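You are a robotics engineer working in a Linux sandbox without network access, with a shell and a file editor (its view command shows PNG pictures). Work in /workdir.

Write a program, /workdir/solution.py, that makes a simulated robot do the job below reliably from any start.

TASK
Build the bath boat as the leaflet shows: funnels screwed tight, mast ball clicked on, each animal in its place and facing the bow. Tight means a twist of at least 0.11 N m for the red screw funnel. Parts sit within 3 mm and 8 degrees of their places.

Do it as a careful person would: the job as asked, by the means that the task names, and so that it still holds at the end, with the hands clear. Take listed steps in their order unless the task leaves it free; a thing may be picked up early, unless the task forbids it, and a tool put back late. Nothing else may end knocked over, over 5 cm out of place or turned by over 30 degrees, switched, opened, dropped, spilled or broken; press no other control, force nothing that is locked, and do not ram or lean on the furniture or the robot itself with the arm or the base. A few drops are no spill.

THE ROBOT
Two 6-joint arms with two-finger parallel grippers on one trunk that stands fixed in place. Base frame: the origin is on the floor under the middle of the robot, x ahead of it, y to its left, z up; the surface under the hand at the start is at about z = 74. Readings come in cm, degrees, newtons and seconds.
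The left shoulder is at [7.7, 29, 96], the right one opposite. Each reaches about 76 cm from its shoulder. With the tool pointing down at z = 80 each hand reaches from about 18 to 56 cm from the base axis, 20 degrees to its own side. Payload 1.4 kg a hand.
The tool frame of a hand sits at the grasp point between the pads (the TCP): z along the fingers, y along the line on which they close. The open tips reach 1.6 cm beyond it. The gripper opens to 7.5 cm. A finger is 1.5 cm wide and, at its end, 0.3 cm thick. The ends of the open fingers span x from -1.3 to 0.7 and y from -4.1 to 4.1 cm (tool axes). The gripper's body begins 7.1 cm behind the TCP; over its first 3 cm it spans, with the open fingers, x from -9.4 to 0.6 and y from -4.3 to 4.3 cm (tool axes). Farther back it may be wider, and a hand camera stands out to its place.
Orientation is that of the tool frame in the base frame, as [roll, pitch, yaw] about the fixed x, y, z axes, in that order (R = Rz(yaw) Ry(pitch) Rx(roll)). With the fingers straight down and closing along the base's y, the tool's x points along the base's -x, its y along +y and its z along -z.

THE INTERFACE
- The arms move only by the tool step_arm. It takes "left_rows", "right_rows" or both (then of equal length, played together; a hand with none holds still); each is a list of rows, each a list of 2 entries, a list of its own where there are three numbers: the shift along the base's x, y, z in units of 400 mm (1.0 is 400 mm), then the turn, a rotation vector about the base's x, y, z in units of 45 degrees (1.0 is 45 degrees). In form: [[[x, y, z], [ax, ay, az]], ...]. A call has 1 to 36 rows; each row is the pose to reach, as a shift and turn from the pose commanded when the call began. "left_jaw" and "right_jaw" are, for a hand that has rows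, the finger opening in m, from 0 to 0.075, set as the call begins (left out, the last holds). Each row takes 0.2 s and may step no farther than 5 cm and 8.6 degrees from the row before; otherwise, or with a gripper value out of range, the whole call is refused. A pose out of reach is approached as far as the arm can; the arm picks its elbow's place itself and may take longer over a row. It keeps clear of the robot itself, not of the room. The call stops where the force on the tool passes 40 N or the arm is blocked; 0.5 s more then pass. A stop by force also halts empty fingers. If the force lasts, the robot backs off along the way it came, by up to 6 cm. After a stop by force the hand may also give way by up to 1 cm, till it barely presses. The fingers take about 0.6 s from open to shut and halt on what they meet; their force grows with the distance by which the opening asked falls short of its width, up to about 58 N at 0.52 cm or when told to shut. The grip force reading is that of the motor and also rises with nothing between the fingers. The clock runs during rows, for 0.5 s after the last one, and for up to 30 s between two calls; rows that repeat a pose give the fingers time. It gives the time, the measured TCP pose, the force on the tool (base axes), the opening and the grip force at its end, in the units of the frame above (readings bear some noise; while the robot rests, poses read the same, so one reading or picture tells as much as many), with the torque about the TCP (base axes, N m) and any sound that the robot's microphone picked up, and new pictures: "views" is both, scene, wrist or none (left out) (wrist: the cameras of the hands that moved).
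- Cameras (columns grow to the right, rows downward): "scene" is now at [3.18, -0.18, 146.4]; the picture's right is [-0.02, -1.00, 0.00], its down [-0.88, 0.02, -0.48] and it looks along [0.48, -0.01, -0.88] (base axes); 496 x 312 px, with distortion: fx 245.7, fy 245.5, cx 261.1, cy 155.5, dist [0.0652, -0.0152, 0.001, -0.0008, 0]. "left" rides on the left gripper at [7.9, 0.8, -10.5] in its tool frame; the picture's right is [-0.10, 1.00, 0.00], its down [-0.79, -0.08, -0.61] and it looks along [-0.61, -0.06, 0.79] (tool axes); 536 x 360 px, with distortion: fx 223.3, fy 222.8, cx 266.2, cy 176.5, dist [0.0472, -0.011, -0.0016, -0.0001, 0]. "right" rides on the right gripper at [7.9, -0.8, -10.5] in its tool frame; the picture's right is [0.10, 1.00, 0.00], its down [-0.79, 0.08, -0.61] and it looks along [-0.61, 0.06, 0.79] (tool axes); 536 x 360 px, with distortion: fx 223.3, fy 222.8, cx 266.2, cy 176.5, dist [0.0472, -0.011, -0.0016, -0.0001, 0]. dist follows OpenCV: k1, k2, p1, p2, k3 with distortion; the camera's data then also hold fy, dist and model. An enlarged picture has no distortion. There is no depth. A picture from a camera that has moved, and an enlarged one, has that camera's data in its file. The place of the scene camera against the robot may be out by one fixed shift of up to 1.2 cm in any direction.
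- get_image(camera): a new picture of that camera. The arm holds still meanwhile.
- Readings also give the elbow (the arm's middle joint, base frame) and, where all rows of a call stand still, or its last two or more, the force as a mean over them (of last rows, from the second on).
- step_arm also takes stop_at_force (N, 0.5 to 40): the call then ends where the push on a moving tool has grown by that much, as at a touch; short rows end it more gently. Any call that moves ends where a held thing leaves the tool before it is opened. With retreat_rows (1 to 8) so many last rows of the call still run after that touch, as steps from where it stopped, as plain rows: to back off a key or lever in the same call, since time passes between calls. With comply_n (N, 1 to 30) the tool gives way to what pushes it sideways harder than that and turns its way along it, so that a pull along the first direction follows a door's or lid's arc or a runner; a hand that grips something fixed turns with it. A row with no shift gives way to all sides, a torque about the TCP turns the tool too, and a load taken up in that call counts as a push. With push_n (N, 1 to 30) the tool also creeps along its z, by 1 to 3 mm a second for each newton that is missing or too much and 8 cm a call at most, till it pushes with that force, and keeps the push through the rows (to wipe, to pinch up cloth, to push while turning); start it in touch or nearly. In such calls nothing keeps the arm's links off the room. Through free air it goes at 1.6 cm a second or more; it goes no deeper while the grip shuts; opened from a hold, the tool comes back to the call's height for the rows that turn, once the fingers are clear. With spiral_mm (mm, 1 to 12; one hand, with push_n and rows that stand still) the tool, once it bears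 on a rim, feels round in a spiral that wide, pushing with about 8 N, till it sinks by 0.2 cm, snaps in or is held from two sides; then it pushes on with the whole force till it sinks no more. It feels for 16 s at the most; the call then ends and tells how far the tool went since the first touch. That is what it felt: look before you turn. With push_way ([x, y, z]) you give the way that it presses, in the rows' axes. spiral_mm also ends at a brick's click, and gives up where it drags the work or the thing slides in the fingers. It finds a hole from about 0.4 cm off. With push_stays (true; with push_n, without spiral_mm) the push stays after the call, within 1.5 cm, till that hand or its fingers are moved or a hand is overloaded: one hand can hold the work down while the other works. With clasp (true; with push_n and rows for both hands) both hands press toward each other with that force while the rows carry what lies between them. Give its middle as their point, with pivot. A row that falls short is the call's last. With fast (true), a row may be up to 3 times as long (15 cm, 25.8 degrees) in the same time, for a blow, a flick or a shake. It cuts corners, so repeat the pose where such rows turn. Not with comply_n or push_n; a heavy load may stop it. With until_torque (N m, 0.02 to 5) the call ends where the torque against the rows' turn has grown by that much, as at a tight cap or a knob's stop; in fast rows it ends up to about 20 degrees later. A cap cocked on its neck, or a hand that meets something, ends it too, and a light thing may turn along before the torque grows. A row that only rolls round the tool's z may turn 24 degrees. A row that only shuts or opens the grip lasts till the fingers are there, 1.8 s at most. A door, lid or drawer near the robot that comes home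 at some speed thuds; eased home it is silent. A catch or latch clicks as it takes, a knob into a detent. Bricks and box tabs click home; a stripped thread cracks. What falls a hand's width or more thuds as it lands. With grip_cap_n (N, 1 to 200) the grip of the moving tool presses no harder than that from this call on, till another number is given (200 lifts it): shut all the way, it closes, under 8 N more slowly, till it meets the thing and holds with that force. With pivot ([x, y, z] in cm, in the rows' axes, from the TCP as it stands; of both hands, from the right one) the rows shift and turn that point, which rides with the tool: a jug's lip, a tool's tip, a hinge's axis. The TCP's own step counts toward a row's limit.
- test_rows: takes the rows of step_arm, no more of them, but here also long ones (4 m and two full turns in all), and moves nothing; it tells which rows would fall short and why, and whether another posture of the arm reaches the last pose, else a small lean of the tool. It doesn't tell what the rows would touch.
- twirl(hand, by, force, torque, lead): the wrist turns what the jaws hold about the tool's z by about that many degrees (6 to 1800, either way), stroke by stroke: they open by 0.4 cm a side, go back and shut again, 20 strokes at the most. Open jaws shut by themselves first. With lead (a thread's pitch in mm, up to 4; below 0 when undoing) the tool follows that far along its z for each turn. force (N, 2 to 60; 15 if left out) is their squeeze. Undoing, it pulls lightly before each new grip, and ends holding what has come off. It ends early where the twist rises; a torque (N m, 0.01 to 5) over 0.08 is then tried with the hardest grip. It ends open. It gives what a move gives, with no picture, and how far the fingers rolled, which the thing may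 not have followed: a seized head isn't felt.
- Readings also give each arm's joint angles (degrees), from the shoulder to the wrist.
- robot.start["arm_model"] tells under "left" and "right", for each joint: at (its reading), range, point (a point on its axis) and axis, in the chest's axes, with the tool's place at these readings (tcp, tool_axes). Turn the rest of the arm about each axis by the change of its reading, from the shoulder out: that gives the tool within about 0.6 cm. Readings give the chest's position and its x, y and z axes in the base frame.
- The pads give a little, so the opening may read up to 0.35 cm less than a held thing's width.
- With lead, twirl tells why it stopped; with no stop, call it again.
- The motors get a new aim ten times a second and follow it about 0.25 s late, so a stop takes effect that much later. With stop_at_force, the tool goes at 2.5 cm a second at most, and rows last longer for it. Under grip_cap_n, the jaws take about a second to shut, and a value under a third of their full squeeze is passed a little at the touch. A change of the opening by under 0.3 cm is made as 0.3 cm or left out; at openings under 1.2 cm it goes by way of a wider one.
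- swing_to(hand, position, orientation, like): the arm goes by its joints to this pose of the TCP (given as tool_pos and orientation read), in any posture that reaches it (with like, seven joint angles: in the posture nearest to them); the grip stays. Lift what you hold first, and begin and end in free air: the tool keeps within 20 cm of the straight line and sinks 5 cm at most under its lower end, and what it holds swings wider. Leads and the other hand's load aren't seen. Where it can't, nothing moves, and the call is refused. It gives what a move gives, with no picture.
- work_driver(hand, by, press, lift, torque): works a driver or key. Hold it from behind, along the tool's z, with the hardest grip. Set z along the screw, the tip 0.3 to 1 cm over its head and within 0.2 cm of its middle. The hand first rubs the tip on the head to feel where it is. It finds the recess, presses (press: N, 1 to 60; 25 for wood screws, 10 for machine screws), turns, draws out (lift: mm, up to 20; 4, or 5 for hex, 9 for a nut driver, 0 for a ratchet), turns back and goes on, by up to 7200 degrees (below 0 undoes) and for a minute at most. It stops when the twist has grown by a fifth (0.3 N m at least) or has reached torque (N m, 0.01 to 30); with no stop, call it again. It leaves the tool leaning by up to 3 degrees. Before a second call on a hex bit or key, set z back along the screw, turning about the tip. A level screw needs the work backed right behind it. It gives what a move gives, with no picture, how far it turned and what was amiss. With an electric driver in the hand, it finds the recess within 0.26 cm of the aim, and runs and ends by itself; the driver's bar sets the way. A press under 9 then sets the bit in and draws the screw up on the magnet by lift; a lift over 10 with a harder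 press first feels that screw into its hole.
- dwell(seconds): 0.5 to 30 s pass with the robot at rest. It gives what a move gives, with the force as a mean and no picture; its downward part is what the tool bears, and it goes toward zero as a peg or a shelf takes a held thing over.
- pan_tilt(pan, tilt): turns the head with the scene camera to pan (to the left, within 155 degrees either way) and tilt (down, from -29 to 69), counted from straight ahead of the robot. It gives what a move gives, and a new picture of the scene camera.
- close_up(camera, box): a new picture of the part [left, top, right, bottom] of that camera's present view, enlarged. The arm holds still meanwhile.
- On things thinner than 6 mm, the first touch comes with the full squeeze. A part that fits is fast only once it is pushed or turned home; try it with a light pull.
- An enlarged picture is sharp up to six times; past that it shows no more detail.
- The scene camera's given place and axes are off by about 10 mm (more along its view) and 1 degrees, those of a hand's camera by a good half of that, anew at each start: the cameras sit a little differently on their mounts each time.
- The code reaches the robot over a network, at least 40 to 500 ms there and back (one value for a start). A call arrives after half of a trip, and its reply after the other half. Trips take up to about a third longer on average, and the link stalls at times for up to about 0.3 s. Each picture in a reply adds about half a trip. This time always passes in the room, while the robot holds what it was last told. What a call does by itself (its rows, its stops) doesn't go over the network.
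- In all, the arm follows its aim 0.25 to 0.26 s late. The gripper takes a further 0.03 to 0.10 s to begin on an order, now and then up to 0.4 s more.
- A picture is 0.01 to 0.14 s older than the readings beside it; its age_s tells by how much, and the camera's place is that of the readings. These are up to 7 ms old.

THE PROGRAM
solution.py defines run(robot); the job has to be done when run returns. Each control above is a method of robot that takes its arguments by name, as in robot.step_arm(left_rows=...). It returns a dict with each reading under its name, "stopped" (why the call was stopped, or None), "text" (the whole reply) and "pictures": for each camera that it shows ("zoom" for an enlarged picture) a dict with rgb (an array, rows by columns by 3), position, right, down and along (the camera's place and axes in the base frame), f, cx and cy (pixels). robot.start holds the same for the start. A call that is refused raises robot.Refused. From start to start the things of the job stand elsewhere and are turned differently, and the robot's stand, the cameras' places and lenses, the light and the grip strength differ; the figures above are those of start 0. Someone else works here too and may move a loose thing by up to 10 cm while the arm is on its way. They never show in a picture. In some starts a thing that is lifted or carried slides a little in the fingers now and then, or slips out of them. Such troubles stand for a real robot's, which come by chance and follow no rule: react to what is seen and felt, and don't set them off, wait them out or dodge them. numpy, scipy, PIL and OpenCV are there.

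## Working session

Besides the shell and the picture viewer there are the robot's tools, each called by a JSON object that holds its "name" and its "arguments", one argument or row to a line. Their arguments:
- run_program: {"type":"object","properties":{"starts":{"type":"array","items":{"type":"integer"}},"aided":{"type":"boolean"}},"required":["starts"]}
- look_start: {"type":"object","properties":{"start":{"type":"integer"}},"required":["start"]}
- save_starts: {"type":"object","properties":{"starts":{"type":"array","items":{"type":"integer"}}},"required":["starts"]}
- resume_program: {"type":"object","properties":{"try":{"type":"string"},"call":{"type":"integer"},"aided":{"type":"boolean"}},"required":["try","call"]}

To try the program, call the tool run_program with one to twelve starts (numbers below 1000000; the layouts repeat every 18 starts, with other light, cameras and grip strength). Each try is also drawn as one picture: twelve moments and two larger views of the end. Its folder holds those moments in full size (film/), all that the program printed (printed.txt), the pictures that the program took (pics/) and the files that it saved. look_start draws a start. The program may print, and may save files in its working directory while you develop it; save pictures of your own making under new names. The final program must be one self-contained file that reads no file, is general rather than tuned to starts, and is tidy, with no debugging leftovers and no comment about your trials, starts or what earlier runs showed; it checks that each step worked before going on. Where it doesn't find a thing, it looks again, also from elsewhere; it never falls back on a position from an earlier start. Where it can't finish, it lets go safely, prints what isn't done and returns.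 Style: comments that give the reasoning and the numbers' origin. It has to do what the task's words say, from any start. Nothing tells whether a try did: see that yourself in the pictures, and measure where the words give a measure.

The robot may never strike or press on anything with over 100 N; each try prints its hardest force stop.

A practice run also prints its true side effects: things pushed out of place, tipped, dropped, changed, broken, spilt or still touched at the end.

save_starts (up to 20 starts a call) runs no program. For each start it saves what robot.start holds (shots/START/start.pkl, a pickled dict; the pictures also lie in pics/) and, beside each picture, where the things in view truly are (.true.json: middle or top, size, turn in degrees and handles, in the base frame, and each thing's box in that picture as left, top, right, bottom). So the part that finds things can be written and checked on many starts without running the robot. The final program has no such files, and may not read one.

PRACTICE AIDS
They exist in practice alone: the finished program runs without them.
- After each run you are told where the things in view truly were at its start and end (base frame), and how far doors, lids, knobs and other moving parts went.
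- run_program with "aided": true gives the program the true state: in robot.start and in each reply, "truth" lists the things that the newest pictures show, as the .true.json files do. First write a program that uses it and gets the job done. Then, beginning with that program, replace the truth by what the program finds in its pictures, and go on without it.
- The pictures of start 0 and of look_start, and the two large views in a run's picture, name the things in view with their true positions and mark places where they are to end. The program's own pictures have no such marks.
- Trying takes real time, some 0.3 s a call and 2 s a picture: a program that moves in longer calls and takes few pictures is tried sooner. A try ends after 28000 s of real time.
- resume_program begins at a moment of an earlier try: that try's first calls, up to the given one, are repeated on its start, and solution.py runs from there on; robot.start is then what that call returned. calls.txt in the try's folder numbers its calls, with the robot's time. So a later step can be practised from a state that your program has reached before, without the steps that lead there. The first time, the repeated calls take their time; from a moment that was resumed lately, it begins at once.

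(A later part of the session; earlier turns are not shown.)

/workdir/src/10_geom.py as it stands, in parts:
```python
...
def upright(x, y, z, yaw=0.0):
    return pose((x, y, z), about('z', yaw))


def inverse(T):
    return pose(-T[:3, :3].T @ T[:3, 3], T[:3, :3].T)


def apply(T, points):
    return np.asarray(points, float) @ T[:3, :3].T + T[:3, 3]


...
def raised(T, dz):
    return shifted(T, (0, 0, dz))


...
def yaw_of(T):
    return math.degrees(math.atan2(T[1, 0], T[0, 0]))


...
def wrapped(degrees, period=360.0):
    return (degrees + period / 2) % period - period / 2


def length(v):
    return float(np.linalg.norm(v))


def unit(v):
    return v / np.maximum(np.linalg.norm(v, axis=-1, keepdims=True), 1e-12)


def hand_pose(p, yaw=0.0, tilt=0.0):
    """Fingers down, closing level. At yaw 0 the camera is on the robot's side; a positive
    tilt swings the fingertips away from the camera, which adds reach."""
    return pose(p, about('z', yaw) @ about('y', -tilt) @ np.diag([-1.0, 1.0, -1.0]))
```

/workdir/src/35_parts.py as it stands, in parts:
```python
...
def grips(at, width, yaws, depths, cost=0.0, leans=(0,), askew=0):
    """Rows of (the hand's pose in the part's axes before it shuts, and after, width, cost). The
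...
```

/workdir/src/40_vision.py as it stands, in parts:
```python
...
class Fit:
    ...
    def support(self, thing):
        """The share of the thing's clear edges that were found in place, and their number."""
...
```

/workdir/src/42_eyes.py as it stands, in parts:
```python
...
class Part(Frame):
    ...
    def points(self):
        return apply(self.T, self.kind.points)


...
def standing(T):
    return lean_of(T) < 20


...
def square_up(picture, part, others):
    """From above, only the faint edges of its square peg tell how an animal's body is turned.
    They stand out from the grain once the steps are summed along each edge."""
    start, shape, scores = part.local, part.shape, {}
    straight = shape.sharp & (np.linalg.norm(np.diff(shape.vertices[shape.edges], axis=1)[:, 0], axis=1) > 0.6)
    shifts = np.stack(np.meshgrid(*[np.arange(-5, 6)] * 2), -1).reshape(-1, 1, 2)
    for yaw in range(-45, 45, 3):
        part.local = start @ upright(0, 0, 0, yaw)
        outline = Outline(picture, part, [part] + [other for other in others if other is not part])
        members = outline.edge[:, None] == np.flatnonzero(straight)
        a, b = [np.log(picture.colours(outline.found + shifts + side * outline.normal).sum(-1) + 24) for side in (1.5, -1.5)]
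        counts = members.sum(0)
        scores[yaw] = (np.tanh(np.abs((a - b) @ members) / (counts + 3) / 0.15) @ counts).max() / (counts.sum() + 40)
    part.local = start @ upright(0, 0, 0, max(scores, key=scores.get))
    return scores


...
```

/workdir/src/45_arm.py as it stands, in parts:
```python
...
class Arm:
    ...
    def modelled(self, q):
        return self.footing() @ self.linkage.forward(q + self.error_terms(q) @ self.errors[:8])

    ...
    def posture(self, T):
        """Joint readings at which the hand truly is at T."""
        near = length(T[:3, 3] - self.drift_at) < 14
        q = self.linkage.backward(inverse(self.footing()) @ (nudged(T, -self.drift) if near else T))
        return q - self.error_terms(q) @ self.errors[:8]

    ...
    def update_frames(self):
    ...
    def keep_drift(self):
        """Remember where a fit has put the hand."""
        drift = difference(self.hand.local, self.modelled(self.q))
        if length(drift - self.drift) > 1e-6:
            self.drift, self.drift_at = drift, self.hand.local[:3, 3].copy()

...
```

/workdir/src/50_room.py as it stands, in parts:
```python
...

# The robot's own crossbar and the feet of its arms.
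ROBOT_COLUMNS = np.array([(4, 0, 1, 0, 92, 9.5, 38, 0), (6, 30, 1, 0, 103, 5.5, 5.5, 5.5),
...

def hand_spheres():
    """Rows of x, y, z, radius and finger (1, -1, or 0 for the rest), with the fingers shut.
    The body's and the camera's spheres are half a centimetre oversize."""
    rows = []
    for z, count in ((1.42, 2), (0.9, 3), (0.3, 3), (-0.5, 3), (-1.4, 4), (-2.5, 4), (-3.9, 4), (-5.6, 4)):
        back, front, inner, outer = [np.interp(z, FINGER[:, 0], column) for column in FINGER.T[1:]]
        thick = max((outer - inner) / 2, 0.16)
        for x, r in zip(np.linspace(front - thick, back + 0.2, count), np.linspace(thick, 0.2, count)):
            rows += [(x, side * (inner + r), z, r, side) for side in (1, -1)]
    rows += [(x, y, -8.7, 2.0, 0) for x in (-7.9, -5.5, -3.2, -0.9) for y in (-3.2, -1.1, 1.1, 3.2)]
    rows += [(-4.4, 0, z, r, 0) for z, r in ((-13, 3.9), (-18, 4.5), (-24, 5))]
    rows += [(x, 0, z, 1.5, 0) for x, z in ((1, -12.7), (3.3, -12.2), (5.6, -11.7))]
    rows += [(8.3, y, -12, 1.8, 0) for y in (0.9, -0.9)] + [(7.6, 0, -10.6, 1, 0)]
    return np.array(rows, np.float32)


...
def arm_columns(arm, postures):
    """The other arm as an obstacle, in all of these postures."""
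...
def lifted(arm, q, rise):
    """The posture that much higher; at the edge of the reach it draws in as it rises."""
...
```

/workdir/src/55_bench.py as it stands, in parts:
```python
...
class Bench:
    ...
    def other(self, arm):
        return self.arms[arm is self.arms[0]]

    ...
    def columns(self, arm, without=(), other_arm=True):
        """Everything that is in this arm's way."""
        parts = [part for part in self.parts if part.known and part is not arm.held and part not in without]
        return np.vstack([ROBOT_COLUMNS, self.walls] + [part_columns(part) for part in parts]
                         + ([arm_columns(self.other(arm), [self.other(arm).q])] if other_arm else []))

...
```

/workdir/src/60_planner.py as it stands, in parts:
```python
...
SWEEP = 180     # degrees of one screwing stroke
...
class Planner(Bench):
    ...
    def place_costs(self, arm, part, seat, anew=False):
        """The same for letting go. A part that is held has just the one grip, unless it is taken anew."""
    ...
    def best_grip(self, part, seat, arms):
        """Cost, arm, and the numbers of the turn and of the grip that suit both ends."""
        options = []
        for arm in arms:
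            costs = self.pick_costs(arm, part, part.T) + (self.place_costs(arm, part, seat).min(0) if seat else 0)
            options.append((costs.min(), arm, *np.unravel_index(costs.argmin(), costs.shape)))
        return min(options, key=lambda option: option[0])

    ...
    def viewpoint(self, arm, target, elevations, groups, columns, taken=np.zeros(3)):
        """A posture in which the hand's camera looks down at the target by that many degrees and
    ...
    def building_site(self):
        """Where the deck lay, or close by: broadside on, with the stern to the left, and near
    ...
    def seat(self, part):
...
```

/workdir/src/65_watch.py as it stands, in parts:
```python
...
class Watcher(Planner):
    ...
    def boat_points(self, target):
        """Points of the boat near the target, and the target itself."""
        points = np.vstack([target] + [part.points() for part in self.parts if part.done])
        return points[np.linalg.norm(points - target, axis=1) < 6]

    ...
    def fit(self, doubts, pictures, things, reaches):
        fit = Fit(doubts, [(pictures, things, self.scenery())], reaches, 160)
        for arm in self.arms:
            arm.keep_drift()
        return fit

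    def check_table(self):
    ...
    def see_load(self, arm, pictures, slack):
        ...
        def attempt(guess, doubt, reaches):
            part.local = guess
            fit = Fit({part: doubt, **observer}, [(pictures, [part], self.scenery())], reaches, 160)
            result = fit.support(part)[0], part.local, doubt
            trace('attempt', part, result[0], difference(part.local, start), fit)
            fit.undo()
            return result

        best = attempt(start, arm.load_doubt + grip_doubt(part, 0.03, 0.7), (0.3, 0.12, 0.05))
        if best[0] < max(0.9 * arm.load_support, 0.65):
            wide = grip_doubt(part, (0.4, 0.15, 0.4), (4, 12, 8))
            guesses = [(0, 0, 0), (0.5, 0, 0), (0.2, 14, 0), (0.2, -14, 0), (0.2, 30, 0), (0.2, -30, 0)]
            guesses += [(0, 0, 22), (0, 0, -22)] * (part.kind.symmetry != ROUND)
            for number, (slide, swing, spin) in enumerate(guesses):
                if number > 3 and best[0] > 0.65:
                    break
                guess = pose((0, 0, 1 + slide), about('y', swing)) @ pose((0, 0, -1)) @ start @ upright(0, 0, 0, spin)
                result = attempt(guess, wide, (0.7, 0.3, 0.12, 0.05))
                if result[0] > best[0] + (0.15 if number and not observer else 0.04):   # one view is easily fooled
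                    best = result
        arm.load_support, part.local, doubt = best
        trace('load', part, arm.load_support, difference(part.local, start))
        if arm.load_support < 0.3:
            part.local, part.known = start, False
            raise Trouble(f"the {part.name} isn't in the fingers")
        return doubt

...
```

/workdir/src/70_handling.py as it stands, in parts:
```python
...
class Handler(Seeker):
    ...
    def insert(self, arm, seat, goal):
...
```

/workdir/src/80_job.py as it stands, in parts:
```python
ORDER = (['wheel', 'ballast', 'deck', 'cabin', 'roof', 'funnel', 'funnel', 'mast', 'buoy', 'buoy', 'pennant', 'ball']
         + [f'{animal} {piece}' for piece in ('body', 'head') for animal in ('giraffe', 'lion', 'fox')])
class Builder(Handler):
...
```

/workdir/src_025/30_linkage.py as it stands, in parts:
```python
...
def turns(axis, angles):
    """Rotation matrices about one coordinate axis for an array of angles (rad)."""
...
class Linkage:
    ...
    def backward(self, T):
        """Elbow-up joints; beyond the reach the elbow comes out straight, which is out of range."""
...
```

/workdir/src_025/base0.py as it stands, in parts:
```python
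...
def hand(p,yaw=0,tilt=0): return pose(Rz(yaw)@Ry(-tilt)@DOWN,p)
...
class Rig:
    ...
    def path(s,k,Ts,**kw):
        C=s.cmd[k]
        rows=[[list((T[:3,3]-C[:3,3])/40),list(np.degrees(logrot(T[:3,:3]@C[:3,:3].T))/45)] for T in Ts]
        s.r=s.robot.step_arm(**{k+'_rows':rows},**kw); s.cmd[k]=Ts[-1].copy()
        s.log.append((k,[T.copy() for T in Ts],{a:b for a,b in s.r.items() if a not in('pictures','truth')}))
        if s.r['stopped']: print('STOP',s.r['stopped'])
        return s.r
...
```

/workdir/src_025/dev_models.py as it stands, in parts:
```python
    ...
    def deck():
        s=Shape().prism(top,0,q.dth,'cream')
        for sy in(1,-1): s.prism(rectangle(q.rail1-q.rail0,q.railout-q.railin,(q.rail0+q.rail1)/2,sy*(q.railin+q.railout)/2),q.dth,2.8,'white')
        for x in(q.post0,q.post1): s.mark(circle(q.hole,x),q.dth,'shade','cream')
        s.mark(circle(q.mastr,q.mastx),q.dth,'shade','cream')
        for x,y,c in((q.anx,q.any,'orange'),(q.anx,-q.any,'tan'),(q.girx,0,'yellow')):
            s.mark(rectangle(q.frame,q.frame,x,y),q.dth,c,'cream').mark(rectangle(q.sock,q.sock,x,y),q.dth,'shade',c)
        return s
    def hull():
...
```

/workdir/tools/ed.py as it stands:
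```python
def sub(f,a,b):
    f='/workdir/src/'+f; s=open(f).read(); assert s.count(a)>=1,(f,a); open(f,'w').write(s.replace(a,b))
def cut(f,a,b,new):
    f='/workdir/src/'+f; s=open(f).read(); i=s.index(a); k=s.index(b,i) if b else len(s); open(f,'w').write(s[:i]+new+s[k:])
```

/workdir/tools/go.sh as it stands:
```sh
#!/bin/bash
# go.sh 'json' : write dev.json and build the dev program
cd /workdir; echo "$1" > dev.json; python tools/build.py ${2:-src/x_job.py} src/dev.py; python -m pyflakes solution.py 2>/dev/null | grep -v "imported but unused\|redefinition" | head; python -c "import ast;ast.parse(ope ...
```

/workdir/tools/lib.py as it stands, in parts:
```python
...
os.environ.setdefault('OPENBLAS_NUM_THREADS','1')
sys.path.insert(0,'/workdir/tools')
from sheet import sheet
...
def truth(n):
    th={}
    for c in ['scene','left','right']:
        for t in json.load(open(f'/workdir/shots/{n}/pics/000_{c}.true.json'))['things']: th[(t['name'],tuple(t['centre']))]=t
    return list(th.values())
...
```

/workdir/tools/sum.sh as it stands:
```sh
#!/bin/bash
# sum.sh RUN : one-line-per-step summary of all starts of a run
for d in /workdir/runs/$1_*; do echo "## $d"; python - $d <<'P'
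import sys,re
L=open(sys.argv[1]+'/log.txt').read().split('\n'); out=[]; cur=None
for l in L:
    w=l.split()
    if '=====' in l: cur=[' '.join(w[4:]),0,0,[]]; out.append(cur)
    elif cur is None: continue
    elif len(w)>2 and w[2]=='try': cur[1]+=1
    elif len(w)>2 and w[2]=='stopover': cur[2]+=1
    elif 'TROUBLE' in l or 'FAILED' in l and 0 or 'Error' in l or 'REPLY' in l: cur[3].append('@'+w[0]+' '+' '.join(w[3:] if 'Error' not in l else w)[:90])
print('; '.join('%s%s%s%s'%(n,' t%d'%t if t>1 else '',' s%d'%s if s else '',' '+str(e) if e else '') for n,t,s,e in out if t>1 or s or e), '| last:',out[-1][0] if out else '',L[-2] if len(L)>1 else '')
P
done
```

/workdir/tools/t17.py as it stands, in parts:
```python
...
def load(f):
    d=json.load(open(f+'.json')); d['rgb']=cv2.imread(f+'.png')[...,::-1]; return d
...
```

```bash
cd /workdir && cat > /tmp/e3.py <<'E'
import sys; sys.path.insert(0,'/workdir/tools')
from ed import *
sub('42_eyes.py','np.arange(-5, 6)] * 2','np.arange(-4, 5)] * 2')
sub('42_eyes.py','key=scores.get))\n    return scores\n','key=scores.get))\n')
sub('65_watch.py','''            arm.keep_drift()
        else:
            merit = self.locate''','''            if part.name.endswith('body') and standing(part.T):
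                square_up(picture, part, others)
            arm.keep_drift()
        else:
            merit = self.locate''')
sub('65_watch.py','''            result = fit.support(part)[0], part.local, doubt
''','''            result = *fit.support(part), part.local, doubt
''')
sub('65_watch.py','''        if best[0] < max(0.9 * arm.load_support, 0.65):
''','''        if best[1] < 25:   # hidden from this side, so nothing can be told
            return best[-1]
        if best[0] < max(0.9 * arm.load_support, 0.65):
''')
sub('65_watch.py','''                if result[0] > best[0] + (0.15 if number and not observer else 0.04):   # one view is easily fooled
''','''                # One view is easily fooled, and so is a guess that hides most of the part.
                if result[0] > best[0] + (0.15 if number and not observer else 0.04) and result[1] > best[1] / 2:
''')
sub('65_watch.py',"arm.load_support, part.local, doubt = best","arm.load_support, _, part.local, doubt = best")
E
python /tmp/e3.py; cat > tools/t22.py <<'E'
# offline: grips and observers over the whole job
from lib import *
import lib
lib.trace=lambda *a:0
class R: pass
for n in map(int,sys.argv[1:]):
    R.start=pickle.load(open(f'shots/{n}/start.pkl','rb')); B=Builder(R); t0=time.time()
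    for k,T in map(true_pose,truth(n)):
        p=next((p for p in B.parts if p.name==k and not p.known),None)
        if p: p.local=T; p.known=True
    def park():
        for a in B.arms: a.q=a.target=a.linkage.backward(hand_pose((22,46*a.sign,98),45*a.sign,15)); a.update_frames()
    park()
    B.first_seen=[B.deck.T]; B.front=min(p.points()[:,0].min() for p in B.parts if p.known); site=B.building_site(); print(n,'site %s %.0f'%(site.T[:2,3].round(),yaw_of(site.T)))
    B.hull.local=site.T; B.hull.done=True; B.deck.known=False
    for k in ORDER:
        p=next(p for p in B.parts if p.name==k and not p.done); seat=B.seat(p); kind=p.kind; park()
        o=[(B.place_costs(a,p,seat)+kind.costs) for a in B.arms]; i=int(np.argmin([c.min() for c in o])); arm=B.arms[i]; t,g=np.unravel_index(o[i].argmin(),o[i].shape)
        direct=B.best_grip(p,seat,B.arms)[0] if p.known else -1
        p.known=True; arm.held=p; p.parent=arm.hand; p.local=inverse(kind.turns[t]@kind.grips[g]); arm.opening=kind.widths[g]
        goal=lambda h,yaw=0: seat.T@upright(0,0,h,yaw)@inverse(p.local)
        arm.q=arm.target=arm.posture(goal(seat.entry+1)); arm.update_frames()
        ends=[arm.posture(goal(0,-a)) for a in range(0,SWEEP*(k=='funnel')+1,30)]; other=B.other(arm); target=apply(raised(seat.T,seat.entry),seat.point)
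        cols=np.vstack([B.columns(other),arm_columns(arm,ends[:1]+[lifted(arm,q,max(9,seat.entry+3)) for q in ends])]); t1=time.time()
        c,q=B.viewpoint(other,target,(15,45),[p.points(),B.boat_points(target)],cols,unit(target-arm.camera.T[:3,3]))
        s=''
        if q is not None: d=target-(other.modelled(q)@other.camera.local)[:3,3]; s='q %s dist %.0f elev %.0f cross %.0f'%(np.degrees(q).round().astype(int),length(d),-np.degrees(np.arcsin(unit(d)[2])),np.degrees(np.arccos(unit(d)@unit(target-arm.camera.T[:3,3]))))
        print('  %-13s %-5s place %.1f (other %.1f) direct %.1f tilt %3.0f yaw %4.0f | obs %.1f %s %.1fs'%(k,arm.side,o[i].min(),o[1-i].min(),direct,np.degrees(np.arcsin(-arm.hand.T[2,0])),wrapped(yaw_of(arm.hand.T)+180),c,s,time.time()-t1))
        arm.held=None; p.local=seat.local; p.parent=seat.support; p.known=p.done=True
E
python tools/t22.py 5 3
```

```text
5 site [35.  2.] -96
  wheel         left  place 3.5 (other inf) direct 3.6 tilt   0 yaw  -96 | obs -1.4 q [ 32  28  77  39 -19 -24] dist 35 elev 27 cross 92 0.3s
  ballast       left  place 1.2 (other 2.5) direct 1.5 tilt -12 yaw  -96 | obs -1.2 q [  3  21  91  54 -47 -72] dist 36 elev 25 cross 83 0.2s
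  deck          right place 0.0 (other 0.1) direct -1.0 tilt   0 yaw   84 | obs -1.3 q [ -6 -14 122  28  19  18] dist 24 elev 22 cross 100 0.5s
  cabin         left  place 0.5 (other 3.9) direct 12.8 tilt -12 yaw  -96 | obs -2.0 q [ 20  49  37  68 -61 -61] dist 30 elev 16 cross 86 0.3s
  roof          left  place 1.2 (other 1.5) direct 1.5 tilt   0 yaw  -96 | obs -2.6 q [ 36 -21 124  19  -6  -4] dist 31 elev 20 cross 100 0.4s
  funnel        left  place 0.7 (other 0.9) direct -1.0 tilt   0 yaw   54 | obs -2.1 q [ 18  28  65  86 -48 -88] dist 32 elev 20 cross 59 0.6s
  funnel        left  place 0.8 (other inf) direct -1.0 tilt  -0 yaw   69 | obs -1.3 q [ 24  44  48  54 -48 -47] dist 29 elev 16 cross 62 0.5s
  mast          right place 0.0 (other 0.0) direct 0.0 tilt   0 yaw   39 | obs -2.0 q [-14  44  49  73  57  74] dist 31 elev 23 cross 89 0.5s
  buoy          right place 2.5 (other 2.6) direct 3.0 tilt -12 yaw  -51 | obs -2.5 q [-68 -28 120  43 -50 -37] dist 27 elev 17 cross 53 0.3s
  buoy          right place 3.1 (other 3.1) direct 3.5 tilt -12 yaw  -51 | obs -2.4 q [-84 -17 112  37 -46 -32] dist 28 elev 18 cross 53 0.5s
  pennant       right place 1.0 (other 1.0) direct 1.1 tilt  10 yaw   54 | obs -3.2 q [-63 -26 118  49 -46 -42] dist 27 elev 16 cross 81 0.4s
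  ball          right place 0.7 (other 0.7) direct -1.0 tilt  10 yaw   39 | obs -1.8 q [-12  36  46  88  64  78] dist 29 elev 17 cross 112 0.4s
  giraffe body  left  place 1.8 (other 1.9) direct 17.5 tilt   0 yaw -126 | obs -2.1 q [  1  29  86  65 -62 -90] dist 25 elev 17 cross 85 0.4s
  lion body     left  place 4.2 (other 4.4) direct 4.9 tilt -12 yaw -156 | obs -1.0 q [ 23  54  36  85 -58 -84] dist 26 elev 23 cross 56 0.5s
  fox body      right place 2.6 (other 4.9) direct 3.1 tilt -12 yaw  -21 | obs -0.8 q [-8 35 69 73 53 85] dist 29 elev 22 cross 73 0.6s
  giraffe head  left  place 0.4 (other 0.5) direct 7.7 tilt  10 yaw  -66 | obs -2.2 q [  2  26  65  80 -52 -78] dist 30 elev 26 cross 103 0.7s
  lion head     right place 2.5 (other 3.9) direct inf tilt   7 yaw  101 | obs -1.4 q [ -5 -18 116  77  54  83] dist 32 elev 24 cross 101 0.7s
  fox head      left  place 3.6 (other 6.3) direct 8.4 tilt  20 yaw -141 | obs -1.4 q [ 13  19  97  25 -53 -45] dist 25 elev 15 cross 95 1.0s
3 site [39. -3.] -90
  wheel         left  place 3.5 (other 8.3) direct 9.7 tilt   0 yaw  -90 | obs -1.2 q [ 46  -2 115  22  -8  -8] dist 34 elev 27 cross 91 0.4s
  ballast       right place 2.6 (other 2.6) direct inf tilt  10 yaw    0 | obs -1.9 q [-16  45  56  63  39  64] dist 33 elev 27 cross 86 0.4s
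  deck          left  place 0.0 (other 0.0) direct -1.0 tilt   0 yaw  -90 | obs -0.8 q [ 71 -33 123  47  34  31] dist 38 elev 20 cross 61 0.5s
  cabin         left  place 1.8 (other 3.3) direct 3.2 tilt   0 yaw  -90 | obs -3.1 q [ 82 -25 124  26  27  18] dist 35 elev 19 cross 87 0.4s
  roof          left  place 1.1 (other 1.3) direct 1.3 tilt   0 yaw  -90 | obs -2.6 q [ 12  28  68  55 -51 -55] dist 31 elev 19 cross 100 0.4s
  funnel        left  place 0.8 (other 0.8) direct -1.0 tilt  10 yaw   45 | obs -2.0 q [ 10  39  46  78 -47 -68] dist 32 elev 21 cross 64 0.5s
  funnel        left  place 0.8 (other inf) direct -1.0 tilt  -0 yaw   75 | obs -1.4 q [72 -1 92 80 53 79] dist 33 elev 27 cross 46 0.5s
  mast          right place 0.0 (other 0.2) direct 0.1 tilt   0 yaw   30 | obs -2.4 q [-53   4 123  12  23  24] dist 26 elev 19 cross 70 0.6s
  buoy          right place 2.5 (other 3.7) direct 2.7 tilt -12 yaw  -60 | obs -2.3 q [-76   9  84  48 -25 -28] dist 30 elev 20 cross 55 0.7s
  buoy          right place 3.1 (other 4.2) direct 15.7 tilt -12 yaw  -60 | obs -2.3 q [-81   0  97  35 -32 -25] dist 31 elev 17 cross 58 0.6s
  pennant       right place 1.0 (other 1.7) direct 1.5 tilt  10 yaw   60 | obs -3.2 q [-61   1  90  65 -47 -59] dist 26 elev 23 cross 74 0.4s
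  ball          right place 0.7 (other 3.8) direct -1.0 tilt  10 yaw   45 | obs -1.8 q [-45 -16 113  41  34  31] dist 29 elev 16 cross 88 0.4s
  giraffe body  right place 1.8 (other 2.5) direct 2.0 tilt   0 yaw  -45 | obs -1.0 q [-29  54  45  54  46  55] dist 25 elev 17 cross 71 0.7s
  lion body     left  place 3.2 (other 7.9) direct 8.5 tilt -12 yaw -165 | obs -1.1 q [  9  -7 114  53 -46 -64] dist 30 elev 28 cross 69 0.6s
  fox body      right place 4.0 (other 6.4) direct 4.1 tilt -12 yaw  -30 | obs -0.7 q [-9 65 20 84 55 77] dist 33 elev 15 cross 79 0.7s
  giraffe head  right place 0.5 (other 5.0) direct inf tilt   0 yaw  -45 | obs -1.6 q [-28  38  56  42  40  34] dist 26 elev 22 cross 64 0.7s
  lion head     right place 2.6 (other 3.9) direct 10.6 tilt   7 yaw  107 | obs -1.3 q [-23 -10 104  51  12  16] dist 34 elev 32 cross 93 0.7s
  fox head      left  place 4.2 (other 6.4) direct 6.5 tilt  20 yaw -135 | obs -1.0 q [ 49 -25 123  43 -15 -17] dist 32 elev 26 cross 112 0.8s
```

```bash
cd /workdir && ls runs/026_start24/film | head -20 | tr '\n' ' '; python -c "
import cv2,glob
f=sorted(glob.glob('runs/026_start24/film/*'));a=cv2.imread(f[6]);print(a.shape);cv2.imwrite('pics/a.png',a)"
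```

```text
00_0s.png 01_45s.png 02_106s.png 03_172s.png 04_277s.png 05_445s.png 06_690s.png 07_855s.png 08_1056s.png 09_1302s.png 10_1690s.png 11_2058s.png (400, 640, 3)
```

View /workdir/pics/a.png

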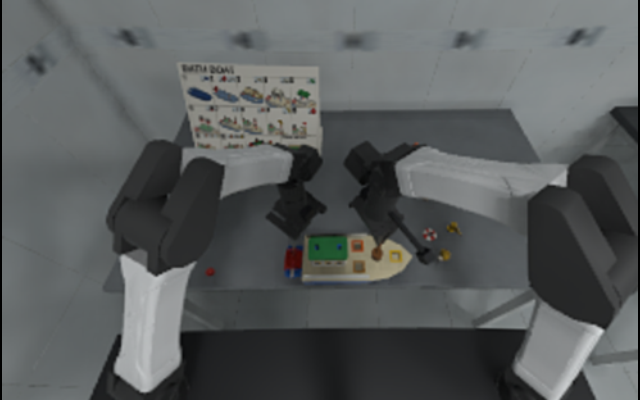

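```bash
cd /workdir && cat > /tmp/e4.py <<'E'
import sys; sys.path.insert(0,'/workdir/tools')
from ed import *
cut('50_room.py',"# The robot's own crossbar","def hand_spheres","""# The robot's own crossbar, its neck and the feet of its arms.
ROBOT_COLUMNS = np.array([(4, 0, 1, 0, 92, 9.5, 38, 0), (0, 0, 1, 0, 160, 7, 7, 7), (6, 30, 1, 0, 103, 5.5, 5.5, 5.5),
                          (6, -30, 1, 0, 103, 5.5, 5.5, 5.5)], np.float32)


""")
E
python /tmp/e4.py; tools/go.sh '{}'
```

```text
(no output)
```

{"name": "run_program", "arguments": {
  "starts": [19,20,21,22,23,24,25,27]
}}

```text
start 19: the program ran to its end; ended at 1370 s after 820 calls; force stops 0; side effects: boat mast is still touched; picture: runs/027_start19/film.png
truly, at the start (base frame, cm): blue boat hull middle [64.5, -5.6, 80.1], turned 11.0 degrees; steel ballast bar middle [60.0, 19.1, 74.8], turned 126.0 degrees; red paddle wheel middle [49.1, 41.6, 76.1], turned 153.0 degrees; cream boat deck middle [35.4, -7.0, 75.4], turned -91.0 degrees; white boat cabin middle [37.1, 18.9, 76.0], turned -28.0 degrees; green cabin roof middle [50.2, 23.2, 74.5], turned -130.0 degrees; brown boat mast middle [32.4, -33.8, 80.3], turned -82.0 degrees; striped lifebuoy middle [36.1, -44.2, 74.6], turned 106.0 degrees; striped lifebuoy middle [74.3, -38.6, 74.6], turned 105.0 degrees; yellow pennant middle [51.4, -24.5, 75.5], turned 179.0 degrees; giraffe body middle [54.4, -32.5, 77.4], turned -3.0 degrees; giraffe head middle [47.2, -49.6, 75.8], turned -119.0 degrees; lion body middle [71.9, -22.8, 76.3], turned -42.0 degrees; lion head middle [44.1, -39.5, 75.8], turned -35.0 degrees; fox body middle [44.5, -25.1, 76.3], turned -58.0 degrees; fox head middle [51.6, 11.4, 75.7],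 turned 6.0 degrees
truly, at the end (base frame, cm): blue boat hull middle [33.7, -2.7, 80.1], turned -92.0 degrees; red paddle wheel middle [34.3, 11.8, 77.3], turned 88.0 degrees; cream boat deck middle [33.7, -4.9, 79.9], turned -92.0 degrees; white boat cabin middle [33.9, 2.5, 81.9], turned -92.0 degrees; green cabin roof middle [34.0, 2.5, 84.4], turned 88.0 degrees; brown boat mast middle [33.4, -9.9, 87.2], turned -39.0 degrees; striped lifebuoy middle [74.3, -38.6, 74.6], turned 105.0 degrees; yellow pennant middle [51.4, -24.5, 75.5], turned 179.0 degrees; lion body middle [71.9, -22.8, 76.3], turned -42.0 degrees; lion head middle [44.1, -39.5, 75.8], turned -35.0 degrees; fox body middle [44.5, -25.1, 76.3], turned -58.0 degrees; fox head middle [51.6, 11.4, 75.7], turned 6.0 degrees; red screw funnel middle [33.8, -0.2, 86.7], turned -54.0 degrees; red screw funnel middle [34.0, 5.2, 86.7], turned -16.0 degrees; red mast ball middle [38.7, 30.2, 74.9], turned -79.0 degrees
<run_path>.Stopped: the left arm stopped short (out of reach)

start 20: the program ran to its end; ended at 20 s after 35 calls; force stops 0; side effects: none; picture: runs/027_start20/film.png
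truly, at the start (base frame, cm): blue boat hull middle [51.8, -6.9, 80.1], turned -94.0 degrees; steel ballast bar middle [27.6, 24.1, 74.8], turned -97.0 degrees; red paddle wheel middle [54.2, 29.1, 76.1], turned -40.0 degrees; cream boat deck middle [35.4, -5.9, 75.4], turned -82.0 degrees; white boat cabin middle [33.8, 32.5, 76.0], turned -16.0 degrees; green cabin roof middle [37.1, 21.5, 74.5], turned 35.0 degrees; brown boat mast middle [39.4, -37.2, 80.3], turned -83.0 degrees; striped lifebuoy middle [38.8, -43.4, 74.6], turned 113.0 degrees; striped lifebuoy middle [66.0, -27.5, 74.6], turned -107.0 degrees; yellow pennant middle [37.1, -31.1, 75.5], turned -140.0 degrees; giraffe body middle [45.5, -45.0, 77.4], turned -128.0 degrees; giraffe head middle [48.1, -57.9, 75.8], turned 165.0 degrees; lion body middle [48.4, -28.3, 76.3], turned 144.0 degrees; lion head middle [68.5, -35.1, 75.8], turned 3.0 degrees; fox body middle [51.2, -34.5, 76.3], turned 91.0 degrees; fox head middle [28.6, -41.1, 75.7], turned 52.0 degrees
truly, at the end (base frame, cm): blue boat hull middle [51.8, -6.9, 80.1], turned -94.0 degrees; steel ballast bar middle [27.6, 24.1, 74.8], turned -97.0 degrees; red paddle wheel middle [54.2, 29.1, 76.1], turned -40.0 degrees; cream boat deck middle [35.4, -5.9, 75.4], turned -82.0 degrees; white boat cabin middle [33.8, 32.5, 76.0], turned -16.0 degrees; green cabin roof middle [37.1, 21.5, 74.5], turned 35.0 degrees; brown boat mast middle [39.4, -37.2, 80.3], turned -83.0 degrees; striped lifebuoy middle [38.8, -43.4, 74.6], turned 113.0 degrees; striped lifebuoy middle [66.0, -27.5, 74.6], turned -107.0 degrees; yellow pennant middle [37.1, -31.1, 75.5], turned -140.0 degrees; giraffe body middle [45.5, -45.0, 77.4], turned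 -128.0 degrees; giraffe head middle [48.1, -57.9, 75.8], turned 165.0 degrees; lion body middle [48.4, -28.3, 76.3], turned 144.0 degrees; lion head middle [68.5, -35.1, 75.8], turned 3.0 degrees; fox body middle [51.2, -34.5, 76.3], turned 91.0 degrees; fox head middle [28.6, -41.1, 75.7], turned 52.0 degrees
<run_path>.Trouble: the hull or the deck isn't to be seen

start 21: the program ran to its end; ended at 514 s after 314 calls; force stops 0; side effects: boat deck is still touched; picture: runs/027_start21/film.png
truly, at the start (base frame, cm): blue boat hull middle [60.9, -5.7, 80.1], turned -82.0 degrees; steel ballast bar middle [65.2, 35.8, 74.8], turned 32.0 degrees; red paddle wheel middle [64.0, 25.9, 76.1], turned -119.0 degrees; cream boat deck middle [43.2, -6.0, 75.4], turned -83.0 degrees; white boat cabin middle [54.8, 41.0, 76.0], turned -131.0 degrees; green cabin roof middle [52.1, 20.6, 74.5], turned 102.0 degrees; brown boat mast middle [51.6, -41.7, 80.3], turned -116.0 degrees; striped lifebuoy middle [47.1, -24.8, 74.6], turned -173.0 degrees; striped lifebuoy middle [71.0, -46.4, 74.6], turned -52.0 degrees; yellow pennant middle [39.1, -43.1, 75.5], turned 54.0 degrees; giraffe body middle [54.0, -36.4, 77.4], turned -10.0 degrees; giraffe head middle [73.5, -33.0, 75.8], turned 20.0 degrees; lion body middle [63.3, -31.3, 76.3], turned -92.0 degrees; lion head middle [55.0, -30.3, 75.8], turned -4.0 degrees; fox body middle [40.6, -29.8, 76.3], turned -96.0 degrees; fox head middle [49.3, -30.0, 75.7], turned 175.0 degrees
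truly, at the end (base frame, cm): blue boat hull middle [39.3, -2.2, 80.1], turned -90.0 degrees; steel ballast bar middle [39.2, -6.0, 75.3], turned 89.0 degrees; red paddle wheel middle [39.4, 12.4, 77.3], turned 90.0 degrees; cream boat deck middle [38.8, -4.3, 88.2], turned -90.0 degrees; white boat cabin middle [54.8, 41.0, 76.0], turned -131.0 degrees; green cabin roof middle [52.1, 20.6, 74.5], turned 102.0 degrees; brown boat mast middle [51.6, -41.7, 80.3], turned -116.0 degrees; striped lifebuoy middle [47.1, -24.8, 74.6], turned -173.0 degrees; striped lifebuoy middle [71.0, -46.4, 74.6], turned -52.0 degrees; giraffe body middle [54.0, -36.4, 77.4], turned -10.0 degrees; giraffe head middle [73.5, -33.0, 75.8], turned 20.0 degrees; lion body middle [63.3, -31.3, 76.3], turned -92.0 degrees; lion head middle [55.0, -30.3, 75.8], turned -4.0 degrees; fox body middle [40.6, -29.8, 76.3], turned -96.0 degrees; fox head middle [49.3, -30.0, 75.7], turned 175.0 degrees; red screw funnel middle [46.9, 30.2, 75.8], turned 122.0 degrees
<run_path>.Stopped: the right arm stopped short (out of reach)

start 22: the program ran to its end; ended at 660 s after 537 calls; force stops 0; side effects: boat deck is still touched; picture: runs/027_start22/film.png
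truly, at the start (base frame, cm): blue boat hull middle [64.1, 3.7, 80.1], turned -180.0 degrees; steel ballast bar middle [68.1, 32.7, 74.8], turned 60.0 degrees; red paddle wheel middle [33.9, 26.0, 76.1], turned -10.0 degrees; cream boat deck middle [38.8, 5.0, 75.4], turned -90.0 degrees; white boat cabin middle [60.1, 24.2, 76.0], turned -25.0 degrees; green cabin roof middle [49.4, 39.8, 74.5], turned -65.0 degrees; brown boat mast middle [37.2, -20.9, 80.3], turned -104.0 degrees; striped lifebuoy middle [35.7, -35.4, 74.6], turned -80.0 degrees; striped lifebuoy middle [52.6, -31.2, 74.6], turned -163.0 degrees; yellow pennant middle [61.3, -40.1, 75.5], turned 52.0 degrees; giraffe body middle [49.8, -10.4, 77.4], turned -150.0 degrees; giraffe head middle [44.0, -22.4, 75.8], turned -167.0 degrees; lion body middle [50.2, -43.5, 76.3], turned -132.0 degrees; lion head middle [45.4, -15.8, 75.8], turned -169.0 degrees; fox body middle [62.4, -9.2, 76.3], turned -78.0 degrees; fox head middle [61.4, -16.6, 75.7], turned -100.0 degrees
truly, at the end (base frame, cm): blue boat hull middle [34.4, -0.6, 80.1], turned -91.0 degrees; steel ballast bar middle [34.3, -4.4, 75.3], turned 89.0 degrees; red paddle wheel middle [34.7, 14.0, 77.3], turned -91.0 degrees; cream boat deck middle [34.5, -3.2, 95.8], turned -92.0 degrees; green cabin roof middle [49.4, 39.8, 74.5], turned -65.0 degrees; brown boat mast middle [37.2, -20.9, 80.3], turned -104.0 degrees; striped lifebuoy middle [35.9, -35.6, 74.6], turned -80.0 degrees; striped lifebuoy middle [52.6, -31.2, 74.6], turned -163.0 degrees; yellow pennant middle [61.3, -40.1, 75.5], turned 52.0 degrees; giraffe body middle [49.8, -10.4, 77.4], turned -150.0 degrees; giraffe head middle [44.0, -22.4, 75.8], turned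 -167.0 degrees; lion body middle [50.2, -43.5, 76.3], turned -132.0 degrees; fox head middle [61.4, -16.6, 75.7], turned -100.0 degrees; red screw funnel middle [49.8, 50.9, 75.8], turned 128.0 degrees; red screw funnel middle [38.9, 44.1, 75.8], turned 117.0 degrees
<run_path>.Trouble: the left arm has no clear way

start 23: the program ran to its end; ended at 3263 s after 1686 calls; force stops 0; side effects: boat giraffe head is still touched; picture: runs/027_start23/film.png
truly, at the start (base frame, cm): blue boat hull middle [52.9, 5.1, 80.1], turned -91.0 degrees; steel ballast bar middle [35.3, 24.9, 74.8], turned 69.0 degrees; red paddle wheel middle [36.4, 34.7, 76.1], turned -117.0 degrees; cream boat deck middle [38.0, 5.0, 75.4], turned -87.0 degrees; white boat cabin middle [64.3, 19.5, 76.0], turned 102.0 degrees; green cabin roof middle [57.2, 32.1, 74.5], turned 80.0 degrees; brown boat mast middle [32.5, -23.5, 80.3], turned -77.0 degrees; striped lifebuoy middle [59.0, -29.3, 74.6], turned -159.0 degrees; striped lifebuoy middle [56.8, -18.2, 74.6], turned 106.0 degrees; yellow pennant middle [39.6, -36.6, 75.5], turned 158.0 degrees; giraffe body middle [66.6, 2.9, 77.4], turned 78.0 degrees; giraffe head middle [63.8, -19.8, 75.8], turned -74.0 degrees; lion body middle [48.5, -31.5, 76.3], turned -162.0 degrees; lion head middle [70.1, -3.8, 75.8], turned 159.0 degrees; fox body middle [37.5, -12.9, 76.3], turned -115.0 degrees; fox head middle [39.2, -18.8, 75.7], turned 162.0 degrees
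truly, at the end (base frame, cm): blue boat hull middle [34.9, 7.0, 80.1], turned -98.0 degrees; red paddle wheel middle [36.7, 21.4, 77.3], turned 82.0 degrees; cream boat deck middle [34.5, 4.8, 79.9], turned -98.0 degrees; white boat cabin middle [35.6, 12.1, 81.9], turned 82.0 degrees; green cabin roof middle [35.6, 12.1, 84.4], turned 82.0 degrees; brown boat mast middle [33.9, 0.1, 85.2], turned -39.0 degrees; striped lifebuoy middle [34.1, 0.0, 82.3], turned -120.0 degrees; striped lifebuoy middle [33.9, 0.2, 81.1], turned 125.0 degrees; yellow pennant middle [34.2, 1.4, 88.9], turned -100.0 degrees; giraffe body middle [33.2, -4.9, 82.3], turned 82.0 degrees; giraffe head middle [33.1, -5.1, 88.4], turned -97.0 degrees; lion body middle [32.5, 5.0, 81.6], turned 79.0 degrees; lion head middle [70.1, -3.8, 75.8], turned 159.0 degrees; fox body middle [37.3, 4.3, 81.2], turned 173.0 degrees; fox head middle [39.2, -18.8, 75.7], turned 162.0 degrees; red screw funnel middle [36.0, 14.9, 86.7], turned -79.0 degrees
<run_path>.Stopped: the left arm stopped short (out of reach)

start 24: the program ran to its end; ended at 2292 s after 1403 calls; force stops 0; side effects: none; picture: runs/027_start24/film.png
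truly, at the start (base frame, cm): blue boat hull middle [68.9, -3.7, 80.1], turned 5.0 degrees; steel ballast bar middle [45.8, 17.7, 74.8], turned 117.0 degrees; red paddle wheel middle [34.8, 21.2, 76.1], turned -168.0 degrees; cream boat deck middle [37.6, -1.2, 75.4], turned -87.0 degrees; white boat cabin middle [49.4, 32.9, 76.0], turned 6.0 degrees; green cabin roof middle [61.6, 25.9, 74.5], turned 60.0 degrees; brown boat mast middle [54.8, -41.4, 80.3], turned -116.0 degrees; striped lifebuoy middle [68.4, -39.7, 74.6], turned 166.0 degrees; striped lifebuoy middle [43.0, -26.0, 74.6], turned 90.0 degrees; yellow pennant middle [43.8, -33.3, 75.5], turned 24.0 degrees; giraffe body middle [50.0, -52.6, 77.4], turned -162.0 degrees; giraffe head middle [36.3, -28.2, 75.8], turned 119.0 degrees; lion body middle [56.4, -27.6, 76.3], turned 6.0 degrees; lion head middle [56.9, -48.6, 75.8], turned -34.0 degrees; fox body middle [76.3, -27.2, 76.3], turned -169.0 degrees; fox head middle [67.7, -23.6, 75.7], turned -79.0 degrees
truly, at the end (base frame, cm): blue boat hull middle [33.9, -2.0, 80.1], turned -91.0 degrees; red paddle wheel middle [33.9, 12.6, 77.3], turned 89.0 degrees; cream boat deck middle [33.8, -4.3, 79.9], turned -91.0 degrees; white boat cabin middle [34.0, 3.2, 81.9], turned -91.0 degrees; green cabin roof middle [34.0, 3.2, 84.4], turned 88.0 degrees; brown boat mast middle [33.7, -9.0, 85.2], turned -76.0 degrees; striped lifebuoy middle [33.7, -9.0, 82.3], turned 49.0 degrees; striped lifebuoy middle [33.7, -8.9, 81.1], turned 59.0 degrees; yellow pennant middle [33.7, -7.6, 88.9], turned -91.0 degrees; giraffe body middle [33.6, -14.0, 82.3], turned -91.0 degrees; giraffe head middle [33.6, -14.4, 86.7], turned -91.0 degrees; lion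 body middle [31.0, -4.3, 81.2], turned 179.0 degrees; lion head middle [31.0, -4.5, 84.5], turned -91.0 degrees; fox body middle [36.6, -4.4, 81.2], turned 179.0 degrees; fox head middle [36.6, -4.9, 84.4], turned -91.0 degrees; red screw funnel middle [33.9, 0.6, 86.7], turned 150.0 degrees

start 25: the program ran to its end; ended at 1757 s after 1027 calls; force stops 0; side effects: boat ball is still touched; picture: runs/027_start25/film.png
truly, at the start (base frame, cm): blue boat hull middle [54.1, 4.8, 80.1], turned -90.0 degrees; steel ballast bar middle [38.0, 29.5, 74.8], turned -2.0 degrees; red paddle wheel middle [33.1, 39.3, 76.1], turned -7.0 degrees; cream boat deck middle [37.3, 5.0, 75.4], turned -90.0 degrees; white boat cabin middle [52.7, 30.1, 76.0], turned 138.0 degrees; green cabin roof middle [56.2, 56.1, 74.5], turned 72.0 degrees; brown boat mast middle [47.2, -28.7, 80.3], turned -119.0 degrees; striped lifebuoy middle [40.4, -18.1, 74.6], turned 140.0 degrees; striped lifebuoy middle [71.3, 4.6, 74.6], turned 93.0 degrees; yellow pennant middle [71.0, -14.1, 75.5], turned 78.0 degrees; giraffe body middle [46.8, -20.7, 77.4], turned 146.0 degrees; giraffe head middle [68.7, -35.6, 75.8], turned 81.0 degrees; lion body middle [40.5, -26.7, 76.3], turned -21.0 degrees; fox body middle [50.3, -34.6, 76.3], turned -19.0 degrees; fox head middle [31.6, -26.4, 75.7], turned -147.0 degrees; red screw funnel middle [64.6, 8.8, 75.8], turned -140.0 degrees
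truly, at the end (base frame, cm): blue boat hull middle [33.6, 0.7, 80.1], turned -97.0 degrees; red paddle wheel middle [35.3, 15.1, 77.3], turned -96.0 degrees; cream boat deck middle [33.3, -1.5, 79.9], turned -97.0 degrees; white boat cabin middle [34.2, 5.9, 81.9], turned 83.0 degrees; green cabin roof middle [34.2, 5.8, 84.4], turned -97.0 degrees; brown boat mast middle [32.7, -6.2, 85.2], turned -79.0 degrees; striped lifebuoy middle [32.6, -6.3, 81.1], turned 63.0 degrees; yellow pennant middle [32.8, -4.9, 88.9], turned -97.0 degrees; giraffe body middle [46.8, -20.7, 77.4], turned 146.0 degrees; giraffe head middle [68.7, -35.6, 75.8], turned 81.0 degrees; lion body middle [40.5, -26.7, 76.3], turned -21.0 degrees; lion head middle [57.0, -24.8, 75.8], turned -137.0 degrees; fox body middle [50.3, -34.6, 76.3], turned -19.0 degrees; fox head middle [31.6, -26.4, 75.7], turned -147.0 degrees; red screw funnel middle [34.5, 8.6, 86.7], turned -88.0 degrees; red screw funnel middle [33.9, 3.2, 86.7], turned 53.0 degrees
<run_path>.Stopped: the left arm stopped short (out of reach)

start 27: the program ran to its end; ended at 2780 s after 1526 calls; force stops 0; side effects: none; picture: runs/027_start27/film.png
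truly, at the start (base frame, cm): blue boat hull middle [53.8, -16.2, 80.1], turned -90.0 degrees; steel ballast bar middle [34.9, 6.5, 74.8], turned -162.0 degrees; red paddle wheel middle [49.4, 8.1, 76.1], turned 105.0 degrees; cream boat deck middle [37.0, -14.8, 75.4], turned -88.0 degrees; white boat cabin middle [45.6, 25.2, 76.0], turned -104.0 degrees; green cabin roof middle [36.3, 18.3, 74.5], turned 97.0 degrees; brown boat mast middle [42.2, -52.1, 80.3], turned -76.0 degrees; striped lifebuoy middle [60.2, -61.1, 74.6], turned -62.0 degrees; striped lifebuoy middle [47.8, -43.6, 74.6], turned -2.0 degrees; giraffe body middle [40.9, -35.2, 77.4], turned -103.0 degrees; giraffe head middle [67.7, -9.1, 75.8], turned 48.0 degrees; lion body middle [47.8, -51.2, 76.3], turned 176.0 degrees; lion head middle [66.3, -24.5, 75.8], turned 80.0 degrees; fox body middle [45.1, -60.0, 76.3], turned 24.0 degrees; fox head middle [55.0, -45.7, 75.7], turned 9.0 degrees; red screw funnel middle [68.4, 1.9, 75.8], turned 155.0 degrees
truly, at the end (base frame, cm): blue boat hull middle [33.5, -14.9, 80.1], turned -95.0 degrees; red paddle wheel middle [34.9, -0.4, 77.3], turned 85.0 degrees; cream boat deck middle [33.3, -17.2, 79.9], turned -95.0 degrees; white boat cabin middle [34.0, -9.7, 81.9], turned 85.0 degrees; green cabin roof middle [34.0, -9.7, 84.4], turned 85.0 degrees; brown boat mast middle [32.9, -22.1, 85.2], turned -38.0 degrees; striped lifebuoy middle [32.9, -22.3, 82.3], turned 38.0 degrees; striped lifebuoy middle [32.8, -22.1, 81.1], turned -113.0 degrees; yellow pennant middle [33.0, -20.8, 88.9], turned -96.0 degrees; giraffe body middle [32.5, -26.9, 82.3], turned 175.0 degrees; giraffe head middle [32.5, -27.3, 86.7], turned -95.0 degrees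; lion body middle [30.6, -17.1, 81.2], turned 174.0 degrees; lion head middle [30.6, -17.2, 84.5], turned -96.0 degrees; fox body middle [36.1, -17.6, 81.2], turned 175.0 degrees; fox head middle [36.1, -18.1, 84.4], turned -96.0 degrees; red screw funnel middle [34.2, -7.0, 86.7], turned -154.0 degrees
```

```bash
cd /workdir; tools/sum.sh 027 | cut -c1-900
```

```text
## /workdir/runs/027_start19
ballast t3 s1; deck ['@296 right hand out of reach, approached as far as the arm can: row 1 (row 1: the arm would mee', '@296 the right arm stopped short (out of reach)', '@299 something has been moved']; roof ['@396 right hand out of reach, approached as far as the arm can: row 22 (row 22: the arm would m', '@396 the right arm stopped short (out of reach)']; mast ['@815 left hand out of reach, approached as far as the arm can: row 34 (row 34: the arm would me', '@815 the left arm stopped short (out of reach)', '@816 left hand out of reach, approached as far as the arm can: row 1 (row 1: the arm would meet', '@816 the left arm stopped short (out of reach)', '@817 left hand out of reach, approached as far as the arm can: row 1 (row 1: the arm would meet', '@817 the left arm stopped short (out of reach)', '@818 left hand out of reach, approached as far as the arm can: row 1 (row 1: the arm
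## /workdir/runs/027_start20
 | last: setup   35    9 end, real 40 s
## /workdir/runs/027_start21
wheel t2 ['@147 something has been moved']; ballast t6 s1; deck ['@309 left hand out of reach, approached as far as the arm can: row 14 (row 14: the arm would me', '@309 the left arm stopped short (out of reach)', '@310 right hand out of reach, approached as far as the arm can: row 1 (row 1: the arm would mee', '@310 the right arm stopped short (out of reach)', '@311 right hand out of reach, approached as far as the arm can: row 1 (row 1: the arm would mee', '@311 the right arm stopped short (out of reach)', '@312 right hand out of reach, approached as far as the arm can: row 1 (row 1: the arm would mee', '@312 the right arm stopped short (out of reach)', '@313 right hand out of reach, approached as far as the arm can: row 1 (row 1: the arm would mee', '@313 the right arm stopped short (out of reach)', '@314 right hand out of reach, approached as far as the arm can: row 1 (row 1: the arm
## /workdir/runs/027_start22
hull ["@101 the deck isn't where it was", "@153 the deck isn't where it was put"]; ballast t27 s1 ["@369 the ballast doesn't find its place", "@453 the ballast doesn't find its place"]; deck ["@533 the boat isn't where it was", '@535 the left arm has no clear way', '@536 the left arm has no clear way', '@537 the left arm has no clear way', '@537 the left arm has no clear way', '@537 the left arm has no clear way'] | last: deck  537  660 end, real 814 s
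## /workdir/runs/027_start23
ballast t8; funnel s1; ball s1 ['@1004 the ball has shifted too far in the fingers', '@1057 heard: snap']; giraffe body s1; lion body t12 ["@1245 the lion body isn't where it was put", "@1309 the lion body isn't to be seen", "@1405 the lion body isn't to be seen", "@1485 the lion body isn't to be seen", "@1574 the lion body isn't to be seen", '@1593 the lion body is out of reach']; giraffe head s1 ['@1681 left hand out of reach, approached as far as the arm can: row 34 (row 34: the arm would me', '@1681 the left arm stopped short (out of reach)', '@1682 left hand out of reach, approached as far as the arm can: row 3 (row 3: the arm would meet', '@1682 the left arm stopped short (out of reach)', '@1683 left hand out of reach, approached as far as the arm can: row 1 (row 1: the arm would meet', '@1683 the left arm stopped short (out of reach)', '@1684 left hand out of reach, approached as 
## /workdir/runs/027_start24
hull s1; ballast t4; buoy t2 ["@902 the buoy isn't seated"]; ball ['@1040 heard: snap']; lion body s1; fox body s1; lion head s1; fox head s1 | last: fox head 1403 2292 end, real 2648 s
## /workdir/runs/027_start25
ballast t3 ["@227 the ballast isn't seated"]; funnel s1; buoy ["@907 the buoy isn't where it was", '@914 the buoy is out of reach', '@916 the buoy is out of reach', '@918 the buoy is out of reach', '@920 the buoy is out of reach', '@922 the buoy is out of reach']; pennant s1; ball s1 ['@1020 left hand out of reach, approached as far as the arm can: row 1 (row 1: joint 4 at its end', '@1020 the left arm stopped short (out of reach)', '@1021 left hand out of reach, approached as far as the arm can: row 1 (row 1: joint 4 at its end', '@1021 the left arm stopped short (out of reach)', '@1022 left hand out of reach, approached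 as far as the arm can: row 1 (row 1: joint 4 at its end', '@1022 the left arm stopped short (out of reach)', '@1023 left hand out of reach, approached as far as the arm can: row 1 (row 1: joint 4 at its end', '@1023 the left arm stopped short (out of reach)', '@1024 lef
## /workdir/runs/027_start27
ballast t3; cabin t2; roof t3; funnel s1; funnel s1; buoy s1 ["@920 the buoy doesn't keep still"]; pennant t3; ball s1 ['@1072 the right arm stopped short (stopped in row 3 (right hand): the held thing left the tool; ', '@1115 heard: snap']; fox body t15 ["@1297 the fox body doesn't find its place"]; giraffe head s1; lion head s1 ["@1411 the lion head isn't where it was"] | last: fox head 1526 2780 end, real 3055 s
```

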